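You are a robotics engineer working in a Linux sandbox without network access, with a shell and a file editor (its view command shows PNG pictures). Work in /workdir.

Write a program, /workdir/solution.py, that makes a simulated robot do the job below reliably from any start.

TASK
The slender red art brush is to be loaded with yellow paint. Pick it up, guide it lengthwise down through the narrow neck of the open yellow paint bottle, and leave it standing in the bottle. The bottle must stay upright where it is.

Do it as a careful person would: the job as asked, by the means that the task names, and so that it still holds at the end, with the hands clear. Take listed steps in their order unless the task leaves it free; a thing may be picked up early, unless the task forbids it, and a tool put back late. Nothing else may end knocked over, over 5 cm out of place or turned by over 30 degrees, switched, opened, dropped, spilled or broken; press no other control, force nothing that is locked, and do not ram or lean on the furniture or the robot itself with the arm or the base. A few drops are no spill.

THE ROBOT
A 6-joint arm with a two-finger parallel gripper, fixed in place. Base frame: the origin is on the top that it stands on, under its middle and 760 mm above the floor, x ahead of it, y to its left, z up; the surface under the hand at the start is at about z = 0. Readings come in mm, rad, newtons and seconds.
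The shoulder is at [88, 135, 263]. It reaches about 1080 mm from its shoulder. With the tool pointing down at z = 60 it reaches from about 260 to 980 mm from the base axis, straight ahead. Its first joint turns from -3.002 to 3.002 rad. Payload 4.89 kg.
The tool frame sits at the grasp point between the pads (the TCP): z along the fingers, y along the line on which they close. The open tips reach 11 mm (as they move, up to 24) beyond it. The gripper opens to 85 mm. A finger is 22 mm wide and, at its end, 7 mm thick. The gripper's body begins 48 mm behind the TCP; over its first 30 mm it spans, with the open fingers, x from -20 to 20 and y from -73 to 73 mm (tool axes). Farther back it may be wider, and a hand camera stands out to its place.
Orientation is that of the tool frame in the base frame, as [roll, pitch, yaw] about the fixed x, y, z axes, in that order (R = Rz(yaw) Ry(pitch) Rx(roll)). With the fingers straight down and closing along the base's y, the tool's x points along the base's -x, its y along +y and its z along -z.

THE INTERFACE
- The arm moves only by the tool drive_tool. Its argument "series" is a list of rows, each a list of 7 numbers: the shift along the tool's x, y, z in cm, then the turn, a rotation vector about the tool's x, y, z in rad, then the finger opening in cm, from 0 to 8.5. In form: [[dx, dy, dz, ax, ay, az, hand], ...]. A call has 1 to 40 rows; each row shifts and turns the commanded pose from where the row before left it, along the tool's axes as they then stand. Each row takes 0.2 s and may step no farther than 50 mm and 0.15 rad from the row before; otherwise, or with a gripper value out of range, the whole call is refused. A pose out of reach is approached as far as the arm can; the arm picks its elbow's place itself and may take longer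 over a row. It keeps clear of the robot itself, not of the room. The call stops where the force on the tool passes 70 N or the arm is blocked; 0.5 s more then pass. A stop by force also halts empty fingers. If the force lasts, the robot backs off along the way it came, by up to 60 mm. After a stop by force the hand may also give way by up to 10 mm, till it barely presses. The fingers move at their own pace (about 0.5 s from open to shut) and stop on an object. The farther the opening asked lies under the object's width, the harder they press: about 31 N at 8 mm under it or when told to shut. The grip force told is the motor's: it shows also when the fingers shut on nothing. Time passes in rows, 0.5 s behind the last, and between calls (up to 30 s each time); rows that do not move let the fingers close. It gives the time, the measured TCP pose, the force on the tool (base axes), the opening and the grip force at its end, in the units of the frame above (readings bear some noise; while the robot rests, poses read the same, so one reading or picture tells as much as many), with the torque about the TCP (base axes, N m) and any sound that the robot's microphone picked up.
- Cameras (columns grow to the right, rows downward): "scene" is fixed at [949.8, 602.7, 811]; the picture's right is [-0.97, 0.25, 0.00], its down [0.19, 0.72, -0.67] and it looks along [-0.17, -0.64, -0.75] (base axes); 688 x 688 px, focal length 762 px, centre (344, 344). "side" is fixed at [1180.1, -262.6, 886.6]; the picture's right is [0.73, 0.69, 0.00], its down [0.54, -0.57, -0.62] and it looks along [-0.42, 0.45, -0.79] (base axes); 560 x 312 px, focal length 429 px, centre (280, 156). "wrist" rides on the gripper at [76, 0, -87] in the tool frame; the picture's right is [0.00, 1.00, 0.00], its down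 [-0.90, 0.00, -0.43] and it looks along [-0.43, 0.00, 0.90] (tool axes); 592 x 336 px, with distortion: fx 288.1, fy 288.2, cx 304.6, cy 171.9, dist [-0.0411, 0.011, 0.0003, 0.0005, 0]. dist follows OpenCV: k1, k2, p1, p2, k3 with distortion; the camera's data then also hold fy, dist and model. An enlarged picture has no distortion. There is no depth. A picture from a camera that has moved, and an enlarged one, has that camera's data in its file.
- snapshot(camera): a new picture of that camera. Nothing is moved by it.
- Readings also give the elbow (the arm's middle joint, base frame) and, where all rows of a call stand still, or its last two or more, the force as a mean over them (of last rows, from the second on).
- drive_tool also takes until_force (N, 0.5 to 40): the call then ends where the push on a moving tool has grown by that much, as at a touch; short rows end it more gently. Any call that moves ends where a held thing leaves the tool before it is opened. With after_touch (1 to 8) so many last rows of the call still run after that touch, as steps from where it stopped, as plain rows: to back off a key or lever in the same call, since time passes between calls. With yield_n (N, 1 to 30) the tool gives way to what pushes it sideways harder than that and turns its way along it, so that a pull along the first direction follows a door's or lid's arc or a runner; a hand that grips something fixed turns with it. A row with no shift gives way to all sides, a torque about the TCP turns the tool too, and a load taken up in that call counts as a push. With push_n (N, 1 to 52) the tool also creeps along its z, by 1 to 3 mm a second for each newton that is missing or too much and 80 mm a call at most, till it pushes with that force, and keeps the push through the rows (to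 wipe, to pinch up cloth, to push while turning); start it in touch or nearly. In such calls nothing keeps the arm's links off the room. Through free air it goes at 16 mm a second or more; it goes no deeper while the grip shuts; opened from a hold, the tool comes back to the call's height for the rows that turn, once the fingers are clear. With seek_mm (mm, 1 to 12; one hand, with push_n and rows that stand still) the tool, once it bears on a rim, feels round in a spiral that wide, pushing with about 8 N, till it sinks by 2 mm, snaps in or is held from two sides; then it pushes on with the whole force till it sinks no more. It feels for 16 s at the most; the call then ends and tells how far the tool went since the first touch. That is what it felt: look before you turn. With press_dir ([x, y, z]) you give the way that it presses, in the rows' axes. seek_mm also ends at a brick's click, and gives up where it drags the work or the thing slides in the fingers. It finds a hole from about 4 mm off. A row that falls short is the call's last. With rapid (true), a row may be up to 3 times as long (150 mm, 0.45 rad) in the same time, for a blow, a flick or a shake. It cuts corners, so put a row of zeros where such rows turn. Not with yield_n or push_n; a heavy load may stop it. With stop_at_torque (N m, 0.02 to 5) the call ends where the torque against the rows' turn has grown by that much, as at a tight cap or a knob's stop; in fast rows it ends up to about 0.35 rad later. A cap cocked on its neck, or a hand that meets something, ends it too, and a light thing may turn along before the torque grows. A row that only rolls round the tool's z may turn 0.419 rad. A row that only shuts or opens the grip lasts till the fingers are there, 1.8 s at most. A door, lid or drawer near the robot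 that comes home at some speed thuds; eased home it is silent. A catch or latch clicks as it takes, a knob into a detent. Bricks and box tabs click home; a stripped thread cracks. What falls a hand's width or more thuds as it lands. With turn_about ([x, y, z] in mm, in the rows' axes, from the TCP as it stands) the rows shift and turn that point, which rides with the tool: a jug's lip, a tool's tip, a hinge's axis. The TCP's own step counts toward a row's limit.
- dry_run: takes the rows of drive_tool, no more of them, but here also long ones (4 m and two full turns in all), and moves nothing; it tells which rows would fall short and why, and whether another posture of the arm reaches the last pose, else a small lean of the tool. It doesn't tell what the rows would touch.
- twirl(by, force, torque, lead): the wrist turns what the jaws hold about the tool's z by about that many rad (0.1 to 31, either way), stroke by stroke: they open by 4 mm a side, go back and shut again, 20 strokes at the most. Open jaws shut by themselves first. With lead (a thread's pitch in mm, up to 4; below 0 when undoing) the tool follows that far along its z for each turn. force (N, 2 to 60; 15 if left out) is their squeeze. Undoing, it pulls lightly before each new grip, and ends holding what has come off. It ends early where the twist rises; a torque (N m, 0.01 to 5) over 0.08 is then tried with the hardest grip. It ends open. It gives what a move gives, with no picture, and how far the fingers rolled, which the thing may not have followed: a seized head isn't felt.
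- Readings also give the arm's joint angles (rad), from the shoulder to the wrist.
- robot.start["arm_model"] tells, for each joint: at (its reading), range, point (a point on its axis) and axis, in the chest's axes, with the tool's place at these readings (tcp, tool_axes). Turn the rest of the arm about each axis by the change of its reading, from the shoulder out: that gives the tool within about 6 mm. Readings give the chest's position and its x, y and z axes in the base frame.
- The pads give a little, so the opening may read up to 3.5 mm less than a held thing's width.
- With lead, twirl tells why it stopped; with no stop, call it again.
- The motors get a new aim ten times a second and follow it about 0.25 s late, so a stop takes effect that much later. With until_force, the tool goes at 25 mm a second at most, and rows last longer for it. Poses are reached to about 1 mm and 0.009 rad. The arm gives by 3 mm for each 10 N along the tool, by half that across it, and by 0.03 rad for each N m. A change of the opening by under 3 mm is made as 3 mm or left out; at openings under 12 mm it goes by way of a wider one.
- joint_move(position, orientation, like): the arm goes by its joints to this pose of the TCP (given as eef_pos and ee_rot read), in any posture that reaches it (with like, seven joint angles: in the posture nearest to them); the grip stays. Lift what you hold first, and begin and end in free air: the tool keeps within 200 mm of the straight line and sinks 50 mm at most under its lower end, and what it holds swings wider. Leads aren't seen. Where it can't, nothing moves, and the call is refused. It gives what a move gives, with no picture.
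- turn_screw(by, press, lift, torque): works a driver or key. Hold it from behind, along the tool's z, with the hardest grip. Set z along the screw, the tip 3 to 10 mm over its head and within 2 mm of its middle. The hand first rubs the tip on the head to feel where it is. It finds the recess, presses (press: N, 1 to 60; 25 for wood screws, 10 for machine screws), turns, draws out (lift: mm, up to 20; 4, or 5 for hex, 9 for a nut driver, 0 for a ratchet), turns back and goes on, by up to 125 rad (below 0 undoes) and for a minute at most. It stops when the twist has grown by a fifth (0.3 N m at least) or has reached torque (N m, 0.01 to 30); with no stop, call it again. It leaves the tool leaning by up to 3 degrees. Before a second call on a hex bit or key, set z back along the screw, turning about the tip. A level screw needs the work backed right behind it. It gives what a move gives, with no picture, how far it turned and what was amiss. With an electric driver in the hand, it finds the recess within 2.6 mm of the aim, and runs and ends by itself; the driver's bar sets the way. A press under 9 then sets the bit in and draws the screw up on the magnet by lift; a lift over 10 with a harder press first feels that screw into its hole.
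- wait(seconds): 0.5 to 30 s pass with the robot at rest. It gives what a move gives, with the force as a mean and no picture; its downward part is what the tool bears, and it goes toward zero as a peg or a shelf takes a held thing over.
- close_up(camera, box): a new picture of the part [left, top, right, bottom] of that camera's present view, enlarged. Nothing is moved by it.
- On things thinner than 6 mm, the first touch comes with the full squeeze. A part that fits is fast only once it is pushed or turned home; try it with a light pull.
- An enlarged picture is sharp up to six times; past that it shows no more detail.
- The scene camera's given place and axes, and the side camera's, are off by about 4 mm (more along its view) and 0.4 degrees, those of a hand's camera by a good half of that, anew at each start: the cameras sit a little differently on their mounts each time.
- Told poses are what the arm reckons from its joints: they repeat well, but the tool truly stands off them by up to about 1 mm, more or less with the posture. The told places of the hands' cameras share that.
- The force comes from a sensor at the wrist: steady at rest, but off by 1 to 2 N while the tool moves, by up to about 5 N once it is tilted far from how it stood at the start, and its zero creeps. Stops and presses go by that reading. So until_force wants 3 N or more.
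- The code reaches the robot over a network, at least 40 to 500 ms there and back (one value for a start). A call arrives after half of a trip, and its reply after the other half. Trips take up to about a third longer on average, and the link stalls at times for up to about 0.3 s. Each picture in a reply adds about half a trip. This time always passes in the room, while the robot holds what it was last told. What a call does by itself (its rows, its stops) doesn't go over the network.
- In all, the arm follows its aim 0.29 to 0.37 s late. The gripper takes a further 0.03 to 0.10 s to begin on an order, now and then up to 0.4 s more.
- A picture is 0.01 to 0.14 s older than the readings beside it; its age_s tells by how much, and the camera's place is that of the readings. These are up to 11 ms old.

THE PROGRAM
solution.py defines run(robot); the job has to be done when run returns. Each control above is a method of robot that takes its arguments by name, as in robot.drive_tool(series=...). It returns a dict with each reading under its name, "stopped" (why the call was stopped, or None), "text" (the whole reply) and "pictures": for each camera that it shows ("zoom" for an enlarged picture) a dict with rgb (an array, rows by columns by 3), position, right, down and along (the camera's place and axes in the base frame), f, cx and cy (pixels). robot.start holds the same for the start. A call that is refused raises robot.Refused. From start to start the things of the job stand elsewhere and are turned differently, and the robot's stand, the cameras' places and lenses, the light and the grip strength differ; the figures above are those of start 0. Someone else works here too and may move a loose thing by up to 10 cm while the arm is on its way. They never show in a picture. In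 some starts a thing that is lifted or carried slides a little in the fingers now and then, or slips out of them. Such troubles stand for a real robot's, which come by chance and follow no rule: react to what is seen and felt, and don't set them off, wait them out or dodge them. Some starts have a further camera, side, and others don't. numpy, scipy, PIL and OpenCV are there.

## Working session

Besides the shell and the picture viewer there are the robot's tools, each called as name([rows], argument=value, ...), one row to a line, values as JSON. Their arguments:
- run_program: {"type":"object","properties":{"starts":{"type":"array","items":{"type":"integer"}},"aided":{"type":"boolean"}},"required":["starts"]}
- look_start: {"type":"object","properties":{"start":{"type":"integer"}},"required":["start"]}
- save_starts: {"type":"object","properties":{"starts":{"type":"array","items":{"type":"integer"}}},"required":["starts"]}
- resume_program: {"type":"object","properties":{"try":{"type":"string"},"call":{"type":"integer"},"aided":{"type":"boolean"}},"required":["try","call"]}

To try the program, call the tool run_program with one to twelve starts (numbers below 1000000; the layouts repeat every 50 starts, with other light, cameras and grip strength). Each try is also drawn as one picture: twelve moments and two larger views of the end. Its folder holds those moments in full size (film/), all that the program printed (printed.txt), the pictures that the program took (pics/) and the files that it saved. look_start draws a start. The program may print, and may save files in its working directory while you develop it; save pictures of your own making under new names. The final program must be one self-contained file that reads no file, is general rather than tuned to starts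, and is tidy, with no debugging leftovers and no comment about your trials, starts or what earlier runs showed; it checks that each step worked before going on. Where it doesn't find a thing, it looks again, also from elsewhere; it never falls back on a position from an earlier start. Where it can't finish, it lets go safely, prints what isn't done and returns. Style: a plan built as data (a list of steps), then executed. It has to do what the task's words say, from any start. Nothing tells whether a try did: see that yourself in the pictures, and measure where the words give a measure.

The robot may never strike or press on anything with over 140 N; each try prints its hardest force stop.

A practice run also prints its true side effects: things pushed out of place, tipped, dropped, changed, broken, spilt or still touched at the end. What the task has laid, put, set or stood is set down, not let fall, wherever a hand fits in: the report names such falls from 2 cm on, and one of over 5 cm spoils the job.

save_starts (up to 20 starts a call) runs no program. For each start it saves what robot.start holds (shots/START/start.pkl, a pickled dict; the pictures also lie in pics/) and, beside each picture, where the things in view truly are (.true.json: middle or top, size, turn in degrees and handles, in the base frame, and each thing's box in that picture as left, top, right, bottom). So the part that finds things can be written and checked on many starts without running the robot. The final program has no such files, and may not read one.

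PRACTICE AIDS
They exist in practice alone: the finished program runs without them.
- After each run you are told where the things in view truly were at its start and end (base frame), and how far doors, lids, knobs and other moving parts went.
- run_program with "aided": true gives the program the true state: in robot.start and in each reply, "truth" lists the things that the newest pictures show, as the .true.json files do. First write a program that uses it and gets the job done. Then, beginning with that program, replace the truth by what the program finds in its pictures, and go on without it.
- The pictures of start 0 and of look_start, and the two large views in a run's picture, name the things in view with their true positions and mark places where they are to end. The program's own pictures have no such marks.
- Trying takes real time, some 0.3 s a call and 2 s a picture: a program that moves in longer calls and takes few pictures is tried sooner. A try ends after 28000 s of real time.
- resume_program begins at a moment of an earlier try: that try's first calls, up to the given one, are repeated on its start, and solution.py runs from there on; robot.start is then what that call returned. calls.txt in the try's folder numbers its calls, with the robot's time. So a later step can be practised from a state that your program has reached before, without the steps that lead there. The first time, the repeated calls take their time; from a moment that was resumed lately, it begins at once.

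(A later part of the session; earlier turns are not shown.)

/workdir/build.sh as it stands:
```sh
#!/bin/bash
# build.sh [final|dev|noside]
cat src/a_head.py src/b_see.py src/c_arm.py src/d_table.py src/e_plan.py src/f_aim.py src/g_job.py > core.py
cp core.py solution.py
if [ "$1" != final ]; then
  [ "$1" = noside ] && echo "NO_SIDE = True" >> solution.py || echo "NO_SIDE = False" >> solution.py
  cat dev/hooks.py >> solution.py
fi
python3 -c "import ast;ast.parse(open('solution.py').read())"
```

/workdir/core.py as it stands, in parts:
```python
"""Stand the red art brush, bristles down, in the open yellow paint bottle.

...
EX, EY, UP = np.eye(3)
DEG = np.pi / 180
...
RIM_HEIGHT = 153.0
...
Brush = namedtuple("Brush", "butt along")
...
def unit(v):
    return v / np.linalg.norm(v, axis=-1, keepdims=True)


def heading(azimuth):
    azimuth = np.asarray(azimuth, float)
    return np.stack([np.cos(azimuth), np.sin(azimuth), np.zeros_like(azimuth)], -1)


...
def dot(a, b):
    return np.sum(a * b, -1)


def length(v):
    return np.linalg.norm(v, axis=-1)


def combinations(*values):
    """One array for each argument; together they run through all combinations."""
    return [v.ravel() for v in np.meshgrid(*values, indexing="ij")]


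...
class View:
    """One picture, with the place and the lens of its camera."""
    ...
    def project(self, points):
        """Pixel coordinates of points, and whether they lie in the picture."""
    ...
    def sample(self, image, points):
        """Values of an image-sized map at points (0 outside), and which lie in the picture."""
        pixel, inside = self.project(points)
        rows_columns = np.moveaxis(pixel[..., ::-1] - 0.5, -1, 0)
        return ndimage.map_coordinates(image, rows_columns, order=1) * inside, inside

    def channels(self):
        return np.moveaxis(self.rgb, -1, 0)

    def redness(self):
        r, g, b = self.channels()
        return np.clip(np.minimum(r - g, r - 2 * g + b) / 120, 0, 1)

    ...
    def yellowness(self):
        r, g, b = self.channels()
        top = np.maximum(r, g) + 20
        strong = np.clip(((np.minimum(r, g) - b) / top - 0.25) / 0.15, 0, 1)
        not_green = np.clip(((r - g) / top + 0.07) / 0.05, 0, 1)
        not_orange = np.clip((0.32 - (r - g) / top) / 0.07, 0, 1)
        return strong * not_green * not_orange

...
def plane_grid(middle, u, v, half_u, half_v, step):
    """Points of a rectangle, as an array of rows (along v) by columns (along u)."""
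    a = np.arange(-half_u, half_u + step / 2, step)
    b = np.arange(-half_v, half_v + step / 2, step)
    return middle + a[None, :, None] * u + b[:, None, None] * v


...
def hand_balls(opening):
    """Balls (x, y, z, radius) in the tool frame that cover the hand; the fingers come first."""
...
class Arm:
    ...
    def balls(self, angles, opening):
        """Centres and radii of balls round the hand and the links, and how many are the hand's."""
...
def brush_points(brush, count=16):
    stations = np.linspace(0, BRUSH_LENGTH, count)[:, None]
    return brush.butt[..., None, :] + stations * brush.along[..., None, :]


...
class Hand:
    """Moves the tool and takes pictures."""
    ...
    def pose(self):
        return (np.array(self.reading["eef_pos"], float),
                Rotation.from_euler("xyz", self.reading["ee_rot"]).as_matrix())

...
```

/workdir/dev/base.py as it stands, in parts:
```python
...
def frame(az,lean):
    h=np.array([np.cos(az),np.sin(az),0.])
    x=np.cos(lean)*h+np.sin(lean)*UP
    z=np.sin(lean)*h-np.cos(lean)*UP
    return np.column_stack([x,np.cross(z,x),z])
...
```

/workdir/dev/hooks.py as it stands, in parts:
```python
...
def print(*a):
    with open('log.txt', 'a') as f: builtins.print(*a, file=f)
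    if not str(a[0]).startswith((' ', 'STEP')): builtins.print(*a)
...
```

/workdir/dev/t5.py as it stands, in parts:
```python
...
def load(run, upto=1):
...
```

```bash
cd /workdir && cat > dev/t6.py <<'E'
import sys,time; sys.path.insert(0,'.')
from core import *
import pickle,glob
def mask(view,balls):
    robot=np.zeros(view.rgb.shape[:2],np.uint8)
    for centre, radius in zip(*balls):
        depth = dot(centre - view.eye, view.axes[2])
        if depth > radius:
            pixel = view.project(centre)[0]
            size = 1.15 * radius * view.focal[0] * length(centre - view.eye) / depth ** 2
            cv2.circle(robot, [int(c) for c in np.clip(pixel, -1e4, 1e4)], int(size), 1, -1)
    return 1.0-robot
def relief(a,b,balls,step=1.5):
    base=length(b.eye-a.eye); u=unit((b.eye-a.eye)*[1,1,0]); v=np.cross(UP,u)
    mid=a.eye-a.axes[2]*a.eye[2]/a.axes[2][2]
    grid=plane_grid(mid,u,v,600,400,step)
    m=mask(a,balls)
    ims=[];ms=[]
    for w in (a,b):
        ms.append(w.sample(m,grid)[0]>0.9)
        ims.append(np.dstack([w.sample(c,grid)[0] for c in w.channels()]).astype(np.uint8)*ms[-1][...,None])
    # a raised point appears further along +u in the first picture (left image)
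    bs=5
    sg=cv2.StereoSGBM_create(minDisparity=-48,numDisparities=96,blockSize=bs,P1=8*3*bs*bs,P2=48*3*bs*bs,disp12MaxDiff=1,uniquenessRatio=5,speckleWindowSize=60,speckleRange=2,preFilterCap=31,mode=cv2.STEREO_SGBM_MODE_HH)
    d=sg.compute(*ims)/16.
    ok=(d>-48)&ms[0]
    d=d*step; h=a.eye[2]*d/np.maximum(base+d,1)
    return ims[0],h,ok
rows=[]
k=int(sys.argv[1])
for run in sys.argv[2:]:
    out,T=pickle.load(open(run+'/stereo.pkl','rb')); r1=[];r2=[]
    for t,views in out:
        a,b=View('wrist',views[0][0]),View('wrist',views[k][0]); t0=time.time()
        im,h,ok=relief(a,b,views[0][1]); print(run,a.eye,b.eye-a.eye,time.time()-t0, np.median(h[ok&(abs(h)<20)]))
        c=cv2.applyColorMap(np.clip((h+30)*1.5,0,255).astype(np.uint8),cv2.COLORMAP_TURBO)*ok[...,None]
        r1.append(im[...,::-1]); r2.append(c)
    rows+= [np.hstack(r1),np.hstack(r2)]
im=np.vstack(rows).astype(np.uint8); cv2.imwrite('pics/a.png',cv2.resize(im,None,fx=.7,fy=.7,interpolation=cv2.INTER_AREA))
E
python3 dev/t6.py 1 runs/007_start0 runs/007_start4
```

```text
runs/007_start0 [1000.5  179.6  400.3] [-10.8  38.8   0.5] 0.6549973487854004 0.0
runs/007_start0 [912.8 -13.5 321.7] [-9.9 38.7 -0.5] 0.6147716045379639 0.0
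runs/007_start0 [843.7 280.7 392.1] [-20.   34.7   0. ] 0.5830721855163574 0.0
runs/007_start4 [689.2 -80.5 391.5] [-0.2 40.  -0.2] 0.5965828895568848 0.0
runs/007_start4 [1018.9  -45.8  329. ] [-10.6  37.9   0.2] 0.5752565860748291 0.0
runs/007_start4 [769.1 238.1 400.2] [-20.   34.9   0. ] 0.5553185939788818 0.0
```

View /workdir/pics/a.png

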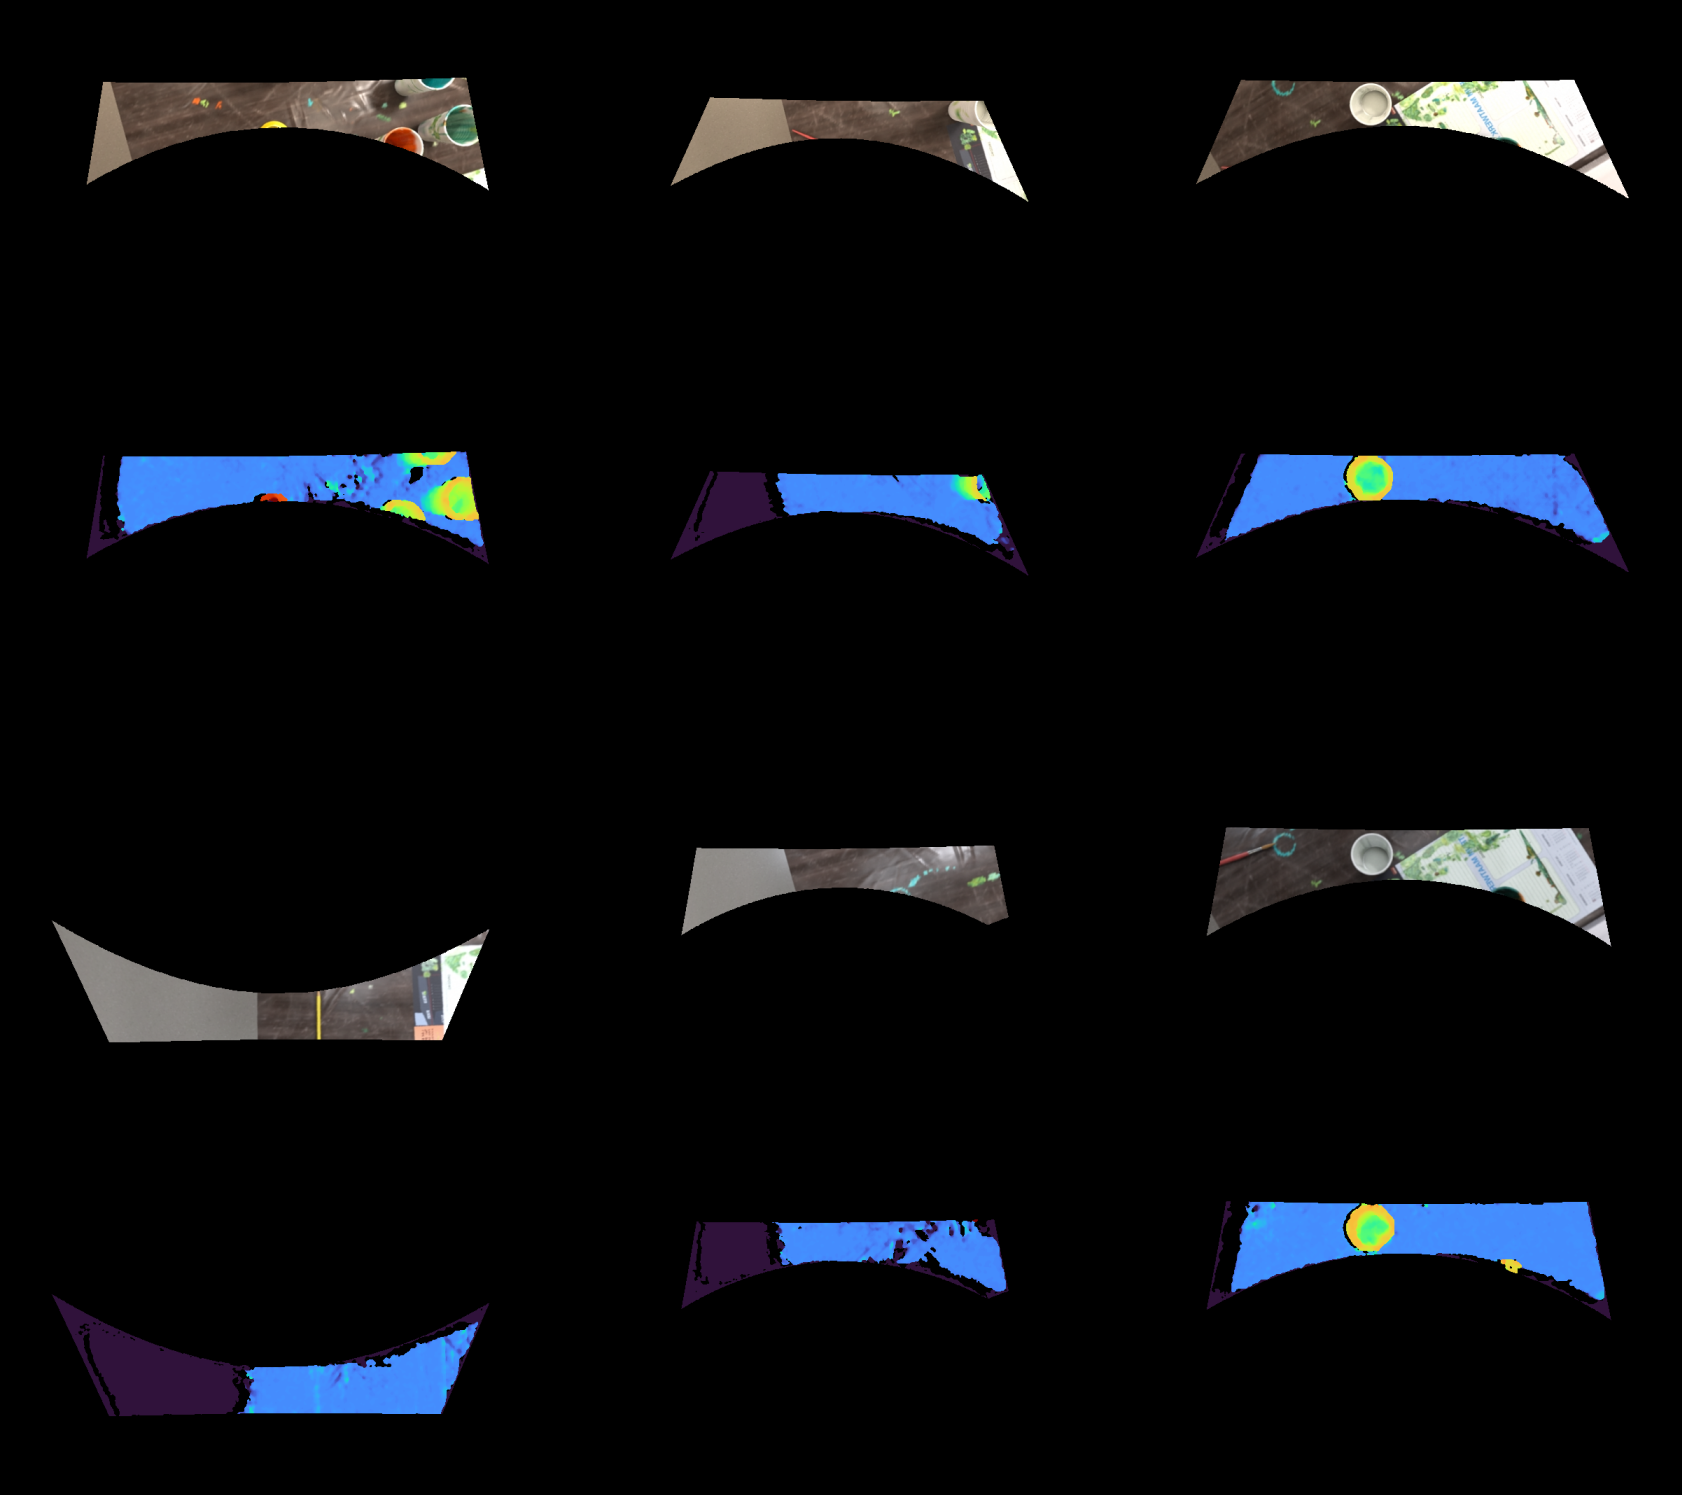

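```bash
cd /workdir && cat > dev/t7.py <<'E'
import sys,time; sys.path.insert(0,'.')
from core import *
import pickle,glob
def finger_mask(view,pose):
    """1 where the open fingers do not cover the picture."""
    m=np.ones(view.rgb.shape[:2],np.uint8)
    x,y,z=combinations([-13.,13],[38.,66],[-70.,15])
    y=np.where((z<0)&(y>50),85,np.where((z>0)&(y>50),54,y))
    for side in (-1,1):
        pts=pose[0]+np.stack([x,side*y,z],-1)@pose[1].T
        cv2.fillConvexPoly(m,cv2.convexHull(view.project(pts)[0].astype(np.int32)),0)
    return m
class R: pass
ims=[]
for s in (0,4,18,2,11,32):
    r=R(); r.start=pickle.load(open(f'shots/{s}/start.pkl','rb')); h=Hand(r); v=h.first_views['wrist']
    m=finger_mask(v,h.pose); im=v.rgb.astype(np.uint8)[...,::-1].copy()
    cs,_=cv2.findContours(1-m,cv2.RETR_LIST,cv2.CHAIN_APPROX_NONE); cv2.drawContours(im,cs,-1,(0,0,255)); ims.append(cv2.resize(im,(592,336))); print(h.mount,v.size,v.focal)
cv2.imwrite('pics/a.png',np.vstack([np.hstack(ims[:3]),np.hstack(ims[3:])]))
E
python3 dev/t7.py
```

```text
[ 7.60997442e+01  8.43915940e-02 -8.59002434e+01] [592 336] [288.1 288.2]
[ 75.21392694   0.29051703 -86.27514587] [592 336] [288.1 288.2]
[ 76.02733801  -0.68252928 -86.25124944] [592 336] [288.1 288.2]
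[ 76.20004588  -0.09011598 -86.59997048] [592 336] [288.1 288.2]
[ 75.5002238   -0.30422705 -86.10019542] [592 336] [288.1 288.2]
[ 75.02675802  -0.67088326 -86.24984346] [592 336] [288.1 288.2]
```

View /workdir/pics/a.png

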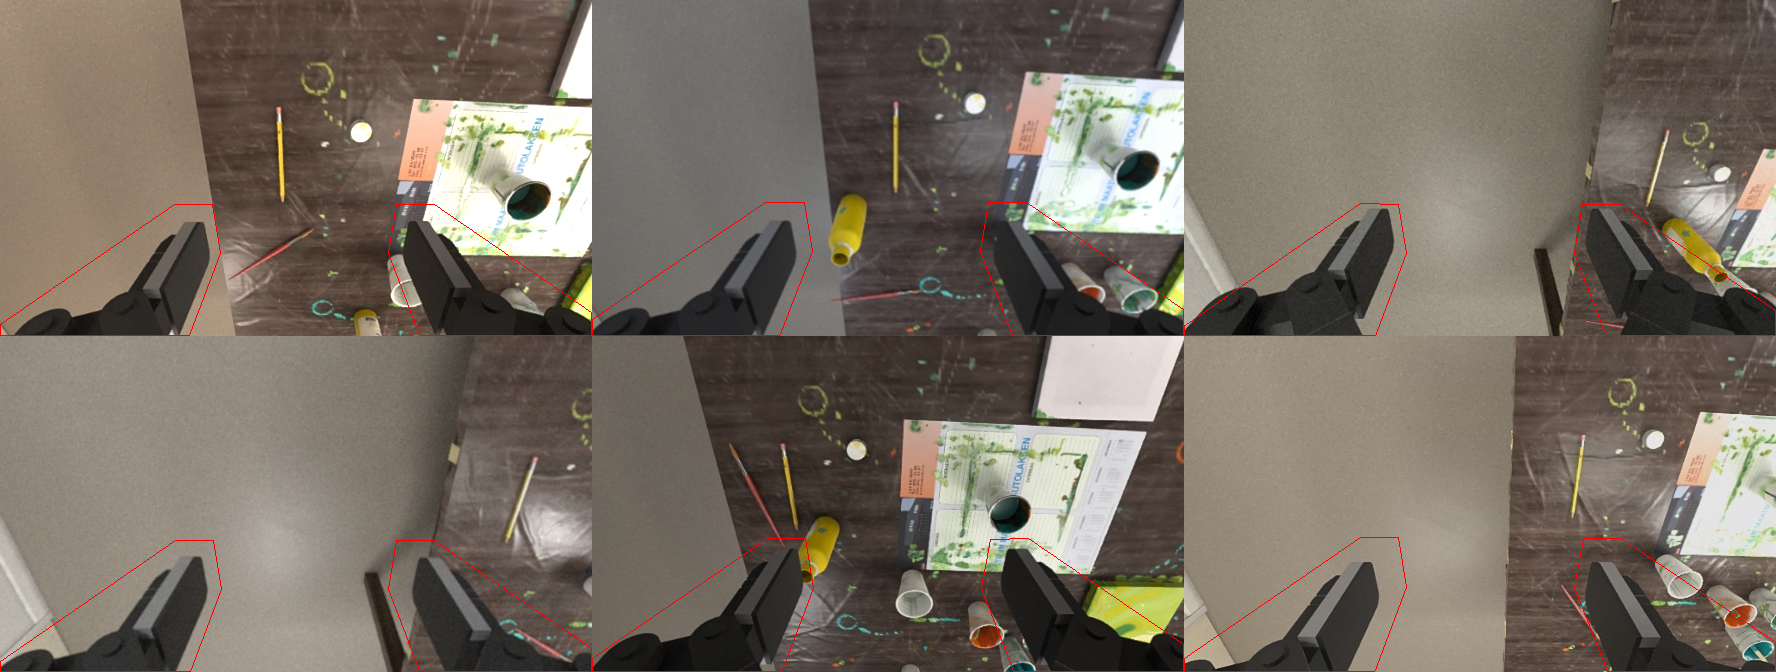

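```bash
cd /workdir && cat > src/d_table.py <<'E'

# ---------------------------------------------------------------- the table and what stands on it

STEREO_STEP = 60.0


def beside_fingers(view, pose):
    """1 where a hand camera picture is not covered by the open fingers, else 0."""
    mask = np.ones(view.rgb.shape[:2], np.uint8)
    outline = [(38, 15), (54, 15), (85, -70), (38, -70)]
    for side in (-1, 1):
        corners = [(x, side * y, z) for x in (-13, 13) for y, z in outline]
        pixels = view.project(pose[0] + np.array(corners) @ pose[1].T)[0]
        cv2.fillConvexPoly(mask, cv2.convexHull(pixels.astype(np.int32)), 0)
    return mask.astype(np.float32)


class Relief:
    """Heights of what two hand camera pictures, taken a level step apart, both show."""

    PIXEL = 1.5
    HALF = np.array([630.0, 420.0])

    def __init__(self, first, second, mask):
        self.eye = first.eye
        self.middle = first.eye - first.axes[2] * first.eye[2] / first.axes[2, 2]
        step = (second.eye - first.eye) * [1, 1, 0]
        self.frame = np.array([unit(step), np.cross(UP, unit(step))])
        ground = plane_grid(self.middle, *self.frame, *self.HALF, self.PIXEL)
        images, shown = [], []
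        for seed, view in enumerate((first, second)):
            inside = view.sample(mask, ground)[0] > 0.9
            image = np.dstack([view.sample(channel, ground)[0] for channel in view.channels()])
            filler = np.random.default_rng(seed).integers(90, 110, image.shape)
            images.append(np.where(inside[..., None], image, filler).astype(np.uint8))
            shown.append(ndimage.binary_erosion(inside, iterations=4))
        matcher = cv2.StereoSGBM_create(minDisparity=-32, numDisparities=80, blockSize=5, P1=600, P2=3600,
                                        disp12MaxDiff=1, uniquenessRatio=5, speckleWindowSize=80,
                                        speckleRange=2, preFilterCap=31, mode=cv2.STEREO_SGBM_MODE_HH)
        shift = matcher.compute(*images) / 16
        rows, columns = np.indices(shift.shape)
        partner = np.clip(columns - np.round(shift).astype(int), 0, shift.shape[1] - 1)
        known = (shift > -32) & shown[0] & shown[1][rows, partner]
        parallax = shift * self.PIXEL
        self.heights = np.where(known, self.eye[2] * parallax / np.maximum(length(step) + parallax, 1), np.nan)

    def behind(self, points):
        """The height of what was seen in line with each point; nan where that is not known."""
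        sight = points - self.eye
        ground = self.eye + sight * (self.eye[2] / np.maximum(-sight[..., 2:], 1))
        pixel = ((ground - self.middle) @ self.frame.T + self.HALF) / self.PIXEL
        return ndimage.map_coordinates(self.heights, np.moveaxis(pixel[..., ::-1], -1, 0), order=0, cval=np.nan)


def to_bottle(points, mouth):
    """Distance of points from the bottle under mouth."""
    radius, height = length((points - mouth)[..., :2]), points[..., 2]
    body = np.hypot(np.maximum(radius - 26, 0), np.maximum(height - 128, 0))
    neck = np.hypot(np.maximum(radius - 16, 0), np.maximum(height - RIM_HEIGHT, 0))
    return np.minimum(body, neck)
class Table: pass
E
./build.sh final; cat > dev/t6.py <<'E'
import sys,time; sys.path.insert(0,'.')
from core import *
import pickle,glob
def pose_of(v,balls):
    c=balls[0]; hb=hand_balls(85.2)[:,:3]; n=len(hb)
    R,_=Rotation.align_vectors(c[:n]-c[:n].mean(0),hb-hb.mean(0)); R=R.as_matrix()
    return c[:n].mean(0)-R@hb.mean(0),R
if __name__=='__main__':
  rows=[]
  k=int(sys.argv[1])
  for run in sys.argv[2:]:
    out,T=pickle.load(open(run+'/stereo.pkl','rb')); r1=[];r2=[]
    for t,views in out:
        a,b=View('wrist',views[0][0]),View('wrist',views[k][0]); t0=time.time()
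        R=Relief(a,b,beside_fingers(a,pose_of(a,views[0][1]))); h=R.heights; ok=~np.isnan(h)
        print(run,time.time()-t0, np.percentile(h[ok&(abs(h)<20)],[5,50,95]))
        c=cv2.applyColorMap(np.clip((np.nan_to_num(h)+30)*1.5,0,255).astype(np.uint8),cv2.COLORMAP_TURBO)*ok[...,None]
        g=plane_grid(R.middle,*R.frame,*R.HALF,R.PIXEL); im=np.dstack([a.sample(c,g)[0] for c in a.channels()])
        r1.append(im[100:-100,100:-100,::-1]); r2.append(c[100:-100,100:-100])
    rows+= [np.hstack(r1),np.hstack(r2)]
  im=np.vstack(rows).astype(np.uint8); cv2.imwrite('pics/a.png',cv2.resize(im,None,fx=.8,fy=.8,interpolation=cv2.INTER_AREA))
E
python3 dev/t6.py 1 runs/007_start0 runs/007_start4 runs/007_start18
```

```text
runs/007_start0 0.5792620182037354 [-3.76221292  0.          2.77600183]
runs/007_start0 0.547675371170044 [-3.81982175  0.          1.50294464]
runs/007_start0 0.5763163566589355 [-5.58531558  0.         14.15486252]
runs/007_start4 0.5870163440704346 [-3.70500057  0.          6.319292  ]
runs/007_start4 0.5512053966522217 [-3.96595375  0.          2.33454515]
runs/007_start4 0.5960559844970703 [ 0.          0.93056506 10.88828291]
runs/007_start18 0.5633697509765625 [-10.66854257   0.           3.74319368]
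runs/007_start18 0.5806863307952881 [-12.08957737  -2.34888591   3.84169168]
runs/007_start18 0.6358580589294434 [-14.16493494  -0.91354998   8.03488888]
```

View /workdir/pics/a.png

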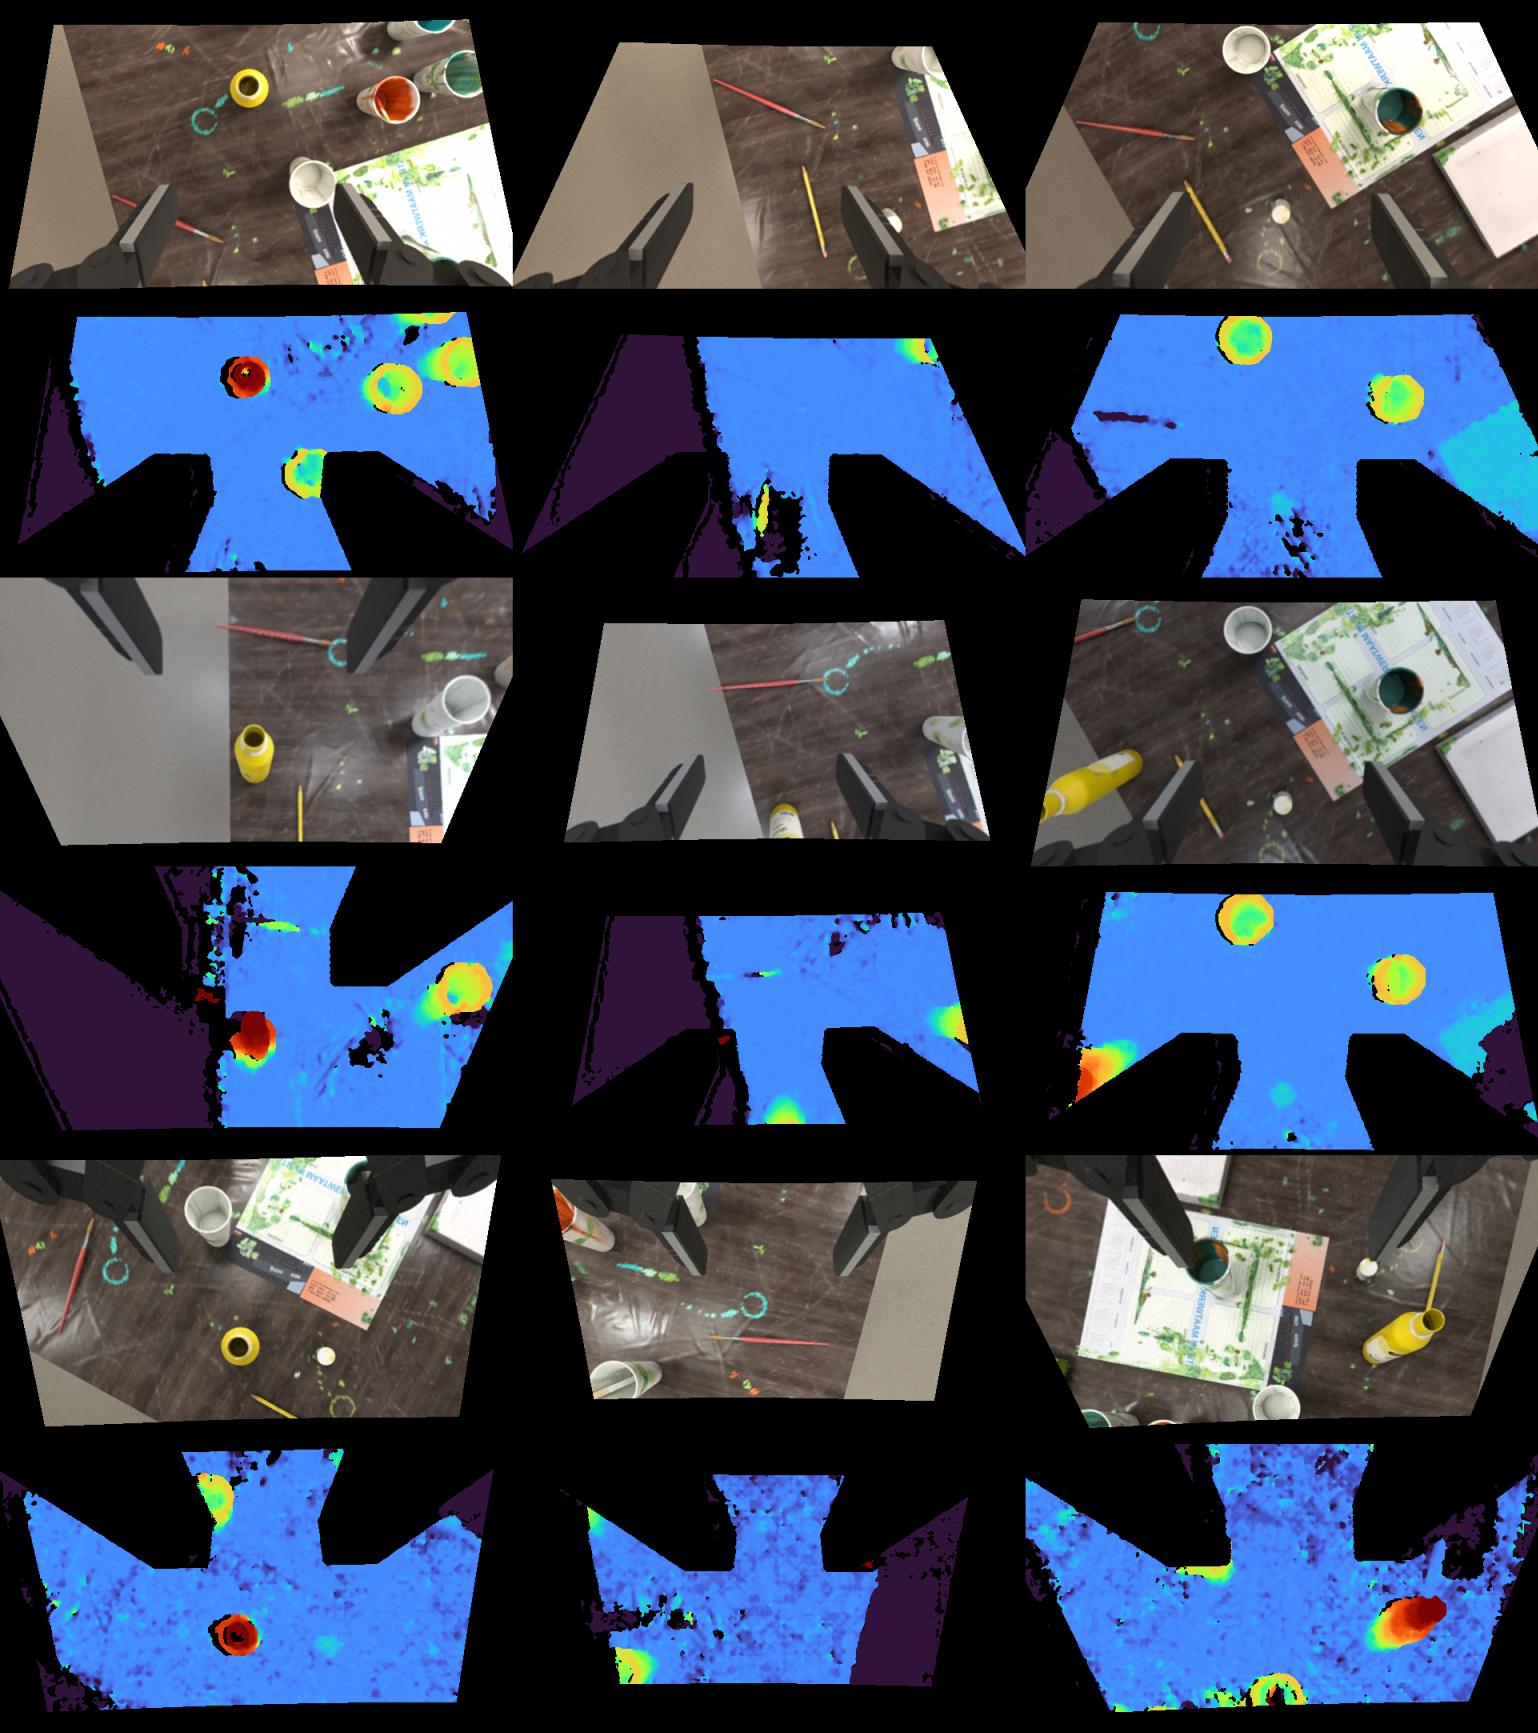

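```bash
cd /workdir && cat > src/d_table.py <<'E'

# ---------------------------------------------------------------- the table and what stands on it

STEREO_STEP = 60.0


def beside_fingers(view, pose):
    """1 where a hand camera picture is not covered by the open fingers, else 0."""
    mask = np.ones(view.rgb.shape[:2], np.uint8)
    outline = [(38, 15), (54, 15), (85, -70), (38, -70)]
    for side in (-1, 1):
        corners = [(x, side * y, z) for x in (-13, 13) for y, z in outline]
        pixels = view.project(pose[0] + np.array(corners) @ pose[1].T)[0]
        cv2.fillConvexPoly(mask, cv2.convexHull(pixels.astype(np.int32)), 0)
    return mask.astype(np.float32)


class Relief:
    """Heights of what two hand camera pictures, taken a level step apart, both show."""

    PIXEL = 1.5
    HALF = np.array([660.0, 420.0])

    def __init__(self, first, second, mask):
        self.eye = first.eye
        self.middle = first.eye - first.axes[2] * first.eye[2] / first.axes[2, 2]
        step = (second.eye - first.eye) * [1, 1, 0]
        self.frame = np.array([unit(step), np.cross(UP, unit(step))])
        ground = plane_grid(self.middle, *self.frame, *self.HALF, self.PIXEL)
        parallax, known = self.match(first, second, mask, ground)
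        heights = self.eye[2] * parallax / np.maximum(length(step) + parallax, 1)
        distance, nearest = ndimage.distance_transform_edt(~known, return_indices=True)
        heights = heights[tuple(nearest)]
        brush = ndimage.binary_dilation(first.sample(first.redness(), ground)[0] > 0.3, iterations=4)
        raised = ndimage.binary_opening((heights > 11) & ~brush, iterations=7)
        raised = ndimage.binary_dilation(raised, iterations=8, mask=heights > 11)
        yellow = first.sample(first.yellowness(), ground)[0] > 0.6
        low = np.where(ndimage.binary_dilation(yellow, iterations=2), 8, np.minimum(heights, 0))
        self.heights = np.where(ndimage.binary_erosion(distance < 16, iterations=14),
                                np.where(raised, heights, low), np.nan)

    def match(self, first, second, mask, ground):
        """The parallax (mm) of the two pictures laid out on the table, and where it is known."""
        images, shown = [], []
        for seed, view in enumerate((first, second)):
            inside = view.sample(mask, ground)[0] > 0.9
            image = np.dstack([view.sample(channel, ground)[0] for channel in view.channels()])
            filler = np.random.default_rng(seed).integers(90, 110, image.shape)
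            images.append(np.where(inside[..., None], image, filler).astype(np.uint8))
            shown.append(ndimage.binary_erosion(inside, iterations=4))
        matcher = cv2.StereoSGBM_create(minDisparity=-36, numDisparities=80, blockSize=5, P1=600, P2=3600,
                                        disp12MaxDiff=1, uniquenessRatio=5, speckleWindowSize=80,
                                        speckleRange=2, preFilterCap=31, mode=cv2.STEREO_SGBM_MODE_HH)
        shift = matcher.compute(*images) / 16
        rows, columns = np.indices(shift.shape)
        partner = np.clip(columns - np.round(shift).astype(int), 0, shift.shape[1] - 1)
        return shift * self.PIXEL, (shift > -36) & shown[0] & shown[1][rows, partner]

    def behind(self, points):
        """The height of what was seen in line with each point; nan where that is not known."""
        sight = points - self.eye
        ground = self.eye + sight * (self.eye[2] / np.maximum(-sight[..., 2:], 1))
        pixel = ((ground - self.middle) @ self.frame.T + self.HALF) / self.PIXEL
        return ndimage.map_coordinates(self.heights, np.moveaxis(pixel[..., ::-1], -1, 0), order=0, cval=np.nan)


class Table:
    """The table's outline and the free room over it; unseen room counts as taken up to cup height."""

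    CELL = 8.0
    ORIGIN = np.array([100.0, -600.0, 4.0])
    SHAPE = (170, 165, 22)
    UNSEEN_HEIGHT = 105.0

    def __init__(self):
        self.points = self.ORIGIN + self.CELL * np.stack(np.indices(self.SHAPE), -1)
        self.free = np.zeros(self.SHAPE, bool)
        self.suspect = self.points[..., 2] < self.UNSEEN_HEIGHT
        self.top_votes = np.zeros(self.SHAPE[:2])
        self.inland = self.gap = None

    def add(self, relief):
        seen = relief.behind(self.points)
        self.free |= self.points[..., 2] > seen
        self.suspect |= np.abs(self.points[..., 2] - seen) < self.CELL
        self.top_votes += 1.0 * (np.abs(seen[..., 0]) < 40) - 1.5 * (seen[..., 0] < -200)

    def settle(self, mouth):
        """Work out the distances to the table's edge and to things other than the bottle."""
        top = ndimage.binary_opening(self.top_votes > 0, iterations=2)
        top = ndimage.binary_fill_holes(ndimage.binary_closing(top, iterations=4))
        self.inland = ndimage.distance_transform_edt(top) * self.CELL
        taken = self.suspect & ~self.free & (length((self.points - mouth)[..., :2]) > 48)
        parts, _ = ndimage.label(taken)
        taken &= np.isin(parts, parts[:, :, 0])
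        self.gap = ndimage.distance_transform_edt(~taken) * self.CELL - self.CELL / 2

    def cells(self, points):
        return np.moveaxis((points - self.ORIGIN) / self.CELL, -1, 0)

    def to_edge(self, points):
        return ndimage.map_coordinates(self.inland, self.cells(points)[:2], order=1)

    def to_things(self, points):
        gap = ndimage.map_coordinates(self.gap, self.cells(points), order=1, mode="nearest")
        return np.hypot(np.maximum(gap, 0), np.maximum(points[..., 2] - self.points[0, 0, -1, 2], 0))


def to_bottle(points, mouth):
    """Distance of points from the bottle under mouth."""
    radius, height = length((points - mouth)[..., :2]), points[..., 2]
    body = np.hypot(np.maximum(radius - 26, 0), np.maximum(height - 128, 0))
    neck = np.hypot(np.maximum(radius - 16, 0), np.maximum(height - RIM_HEIGHT, 0))
    return np.minimum(body, neck)
E
./build.sh final; cat > dev/t8.py <<'E'
import sys,time; sys.path.insert(0,'.'); sys.path.insert(0,'dev')
from core import *
from t6 import pose_of
import pickle,glob
def draw(T,brush,mouth,name):
    taken=T.gap<0; h=(taken*np.arange(1,taken.shape[2]+1)).max(-1)*8
    im=cv2.applyColorMap(np.clip(h*1.5+25,0,255).astype(np.uint8),cv2.COLORMAP_TURBO)
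    im[h==0]=0; im[(h==0)&(T.inland>0)]=(90,90,90)
    for p in brush_points(brush,40): c=T.cells(p); im[int(c[0]+.5),int(c[1]+.5)]=(0,0,255)
    c=T.cells(mouth); cv2.circle(im,(int(c[1]+.5),int(c[0]+.5)),3,(255,255,255),-1)
    im=cv2.resize(im[10:,25:],None,fx=3,fy=3,interpolation=cv2.INTER_NEAREST); cv2.putText(im,name,(3,20),0,0.7,(255,255,255)); return im
if __name__=='__main__':
  ims=[]
  for k in (1,2):
    for run in sys.argv[1:]:
        out,Tr=pickle.load(open(run+'/stereo.pkl','rb')); T=Table(); t0=time.time()
        for t,views in out:
            a,b=View('wrist',views[0][0]),View('wrist',views[k][0])
            T.add(Relief(a,b,beside_fingers(a,pose_of(a,views[0][1]))))
        B=np.array(Tr['art brush']['centre']); d=heading(Tr['art brush']['yaw']*DEG); O=np.array(Tr['yellow paint bottle']['centre'])
        T.settle(O); print(time.time()-t0)
        ims.append(draw(T,Brush(B-112.5*d,d),O,run[5:]+' %d'%k))
  cv2.imwrite('pics/a.png',np.vstack([np.hstack(ims[i:i+4]) for i in range(0,len(ims),4)]))
E
python3 dev/t8.py runs/007_*
```

```text
3.124842882156372
2.8271000385284424
2.648232936859131
2.6942617893218994
2.6378333568573
2.803107261657715
2.7102577686309814
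2.640564203262329
2.516981601715088
2.6962966918945312
2.620742082595825
2.724869728088379
```

View /workdir/pics/a.png

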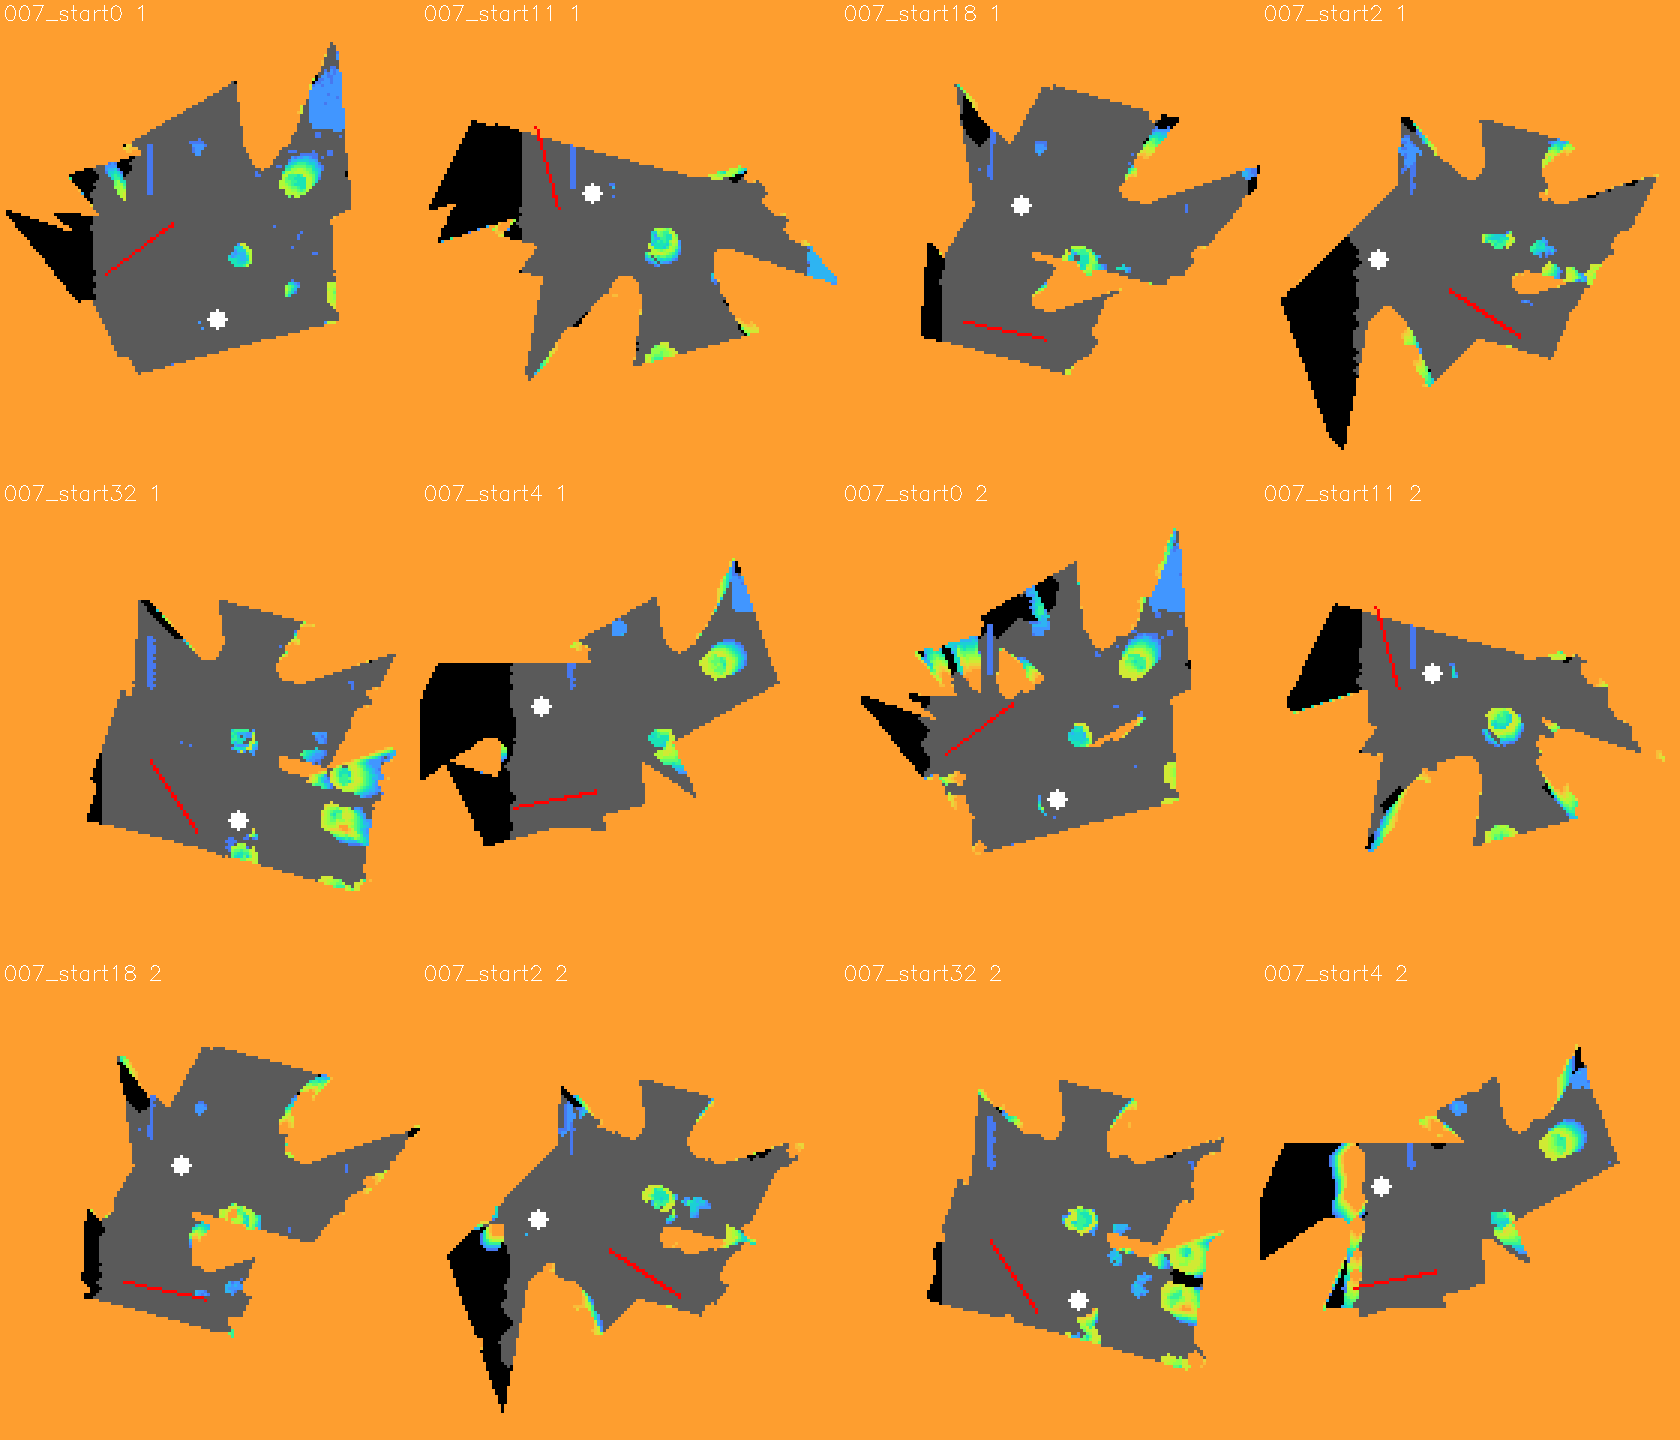

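```bash
cd /workdir && python3 - <<'E'
import re
p='src/d_table.py'; s=open(p).read()
s=s.replace("STEREO_STEP = 60.0","STEREO_STEP = 40.0")
s=s.replace("""        self.heights = np.where(ndimage.binary_erosion(distance < 16, iterations=14),
                                np.where(raised, heights, low), np.nan)
""","""        solid = ndimage.maximum_filter(ndimage.minimum_filter(heights * raised, 4), 31)
        self.heights = np.where(ndimage.binary_erosion(distance < 16, iterations=14),
                                np.where(raised, solid, low), np.nan)
""")
s=s.replace("minDisparity=-36, numDisparities=80","minDisparity=-22, numDisparities=64").replace("(shift > -36)","(shift > -22)")
open(p,'w').write(s)
E
./build.sh final; sed -i 's/for k in (1,2):/for k in (1,):/; s/ims\[i:i+4\]) for i in range(0,len(ims),4)/ims[i:i+3]) for i in range(0,len(ims),3)/' dev/t8.py; python3 dev/t8.py runs/007_*
```

```text
2.26652193069458
2.053537130355835
2.2426140308380127
2.062640905380249
2.2955968379974365
2.2004899978637695
```

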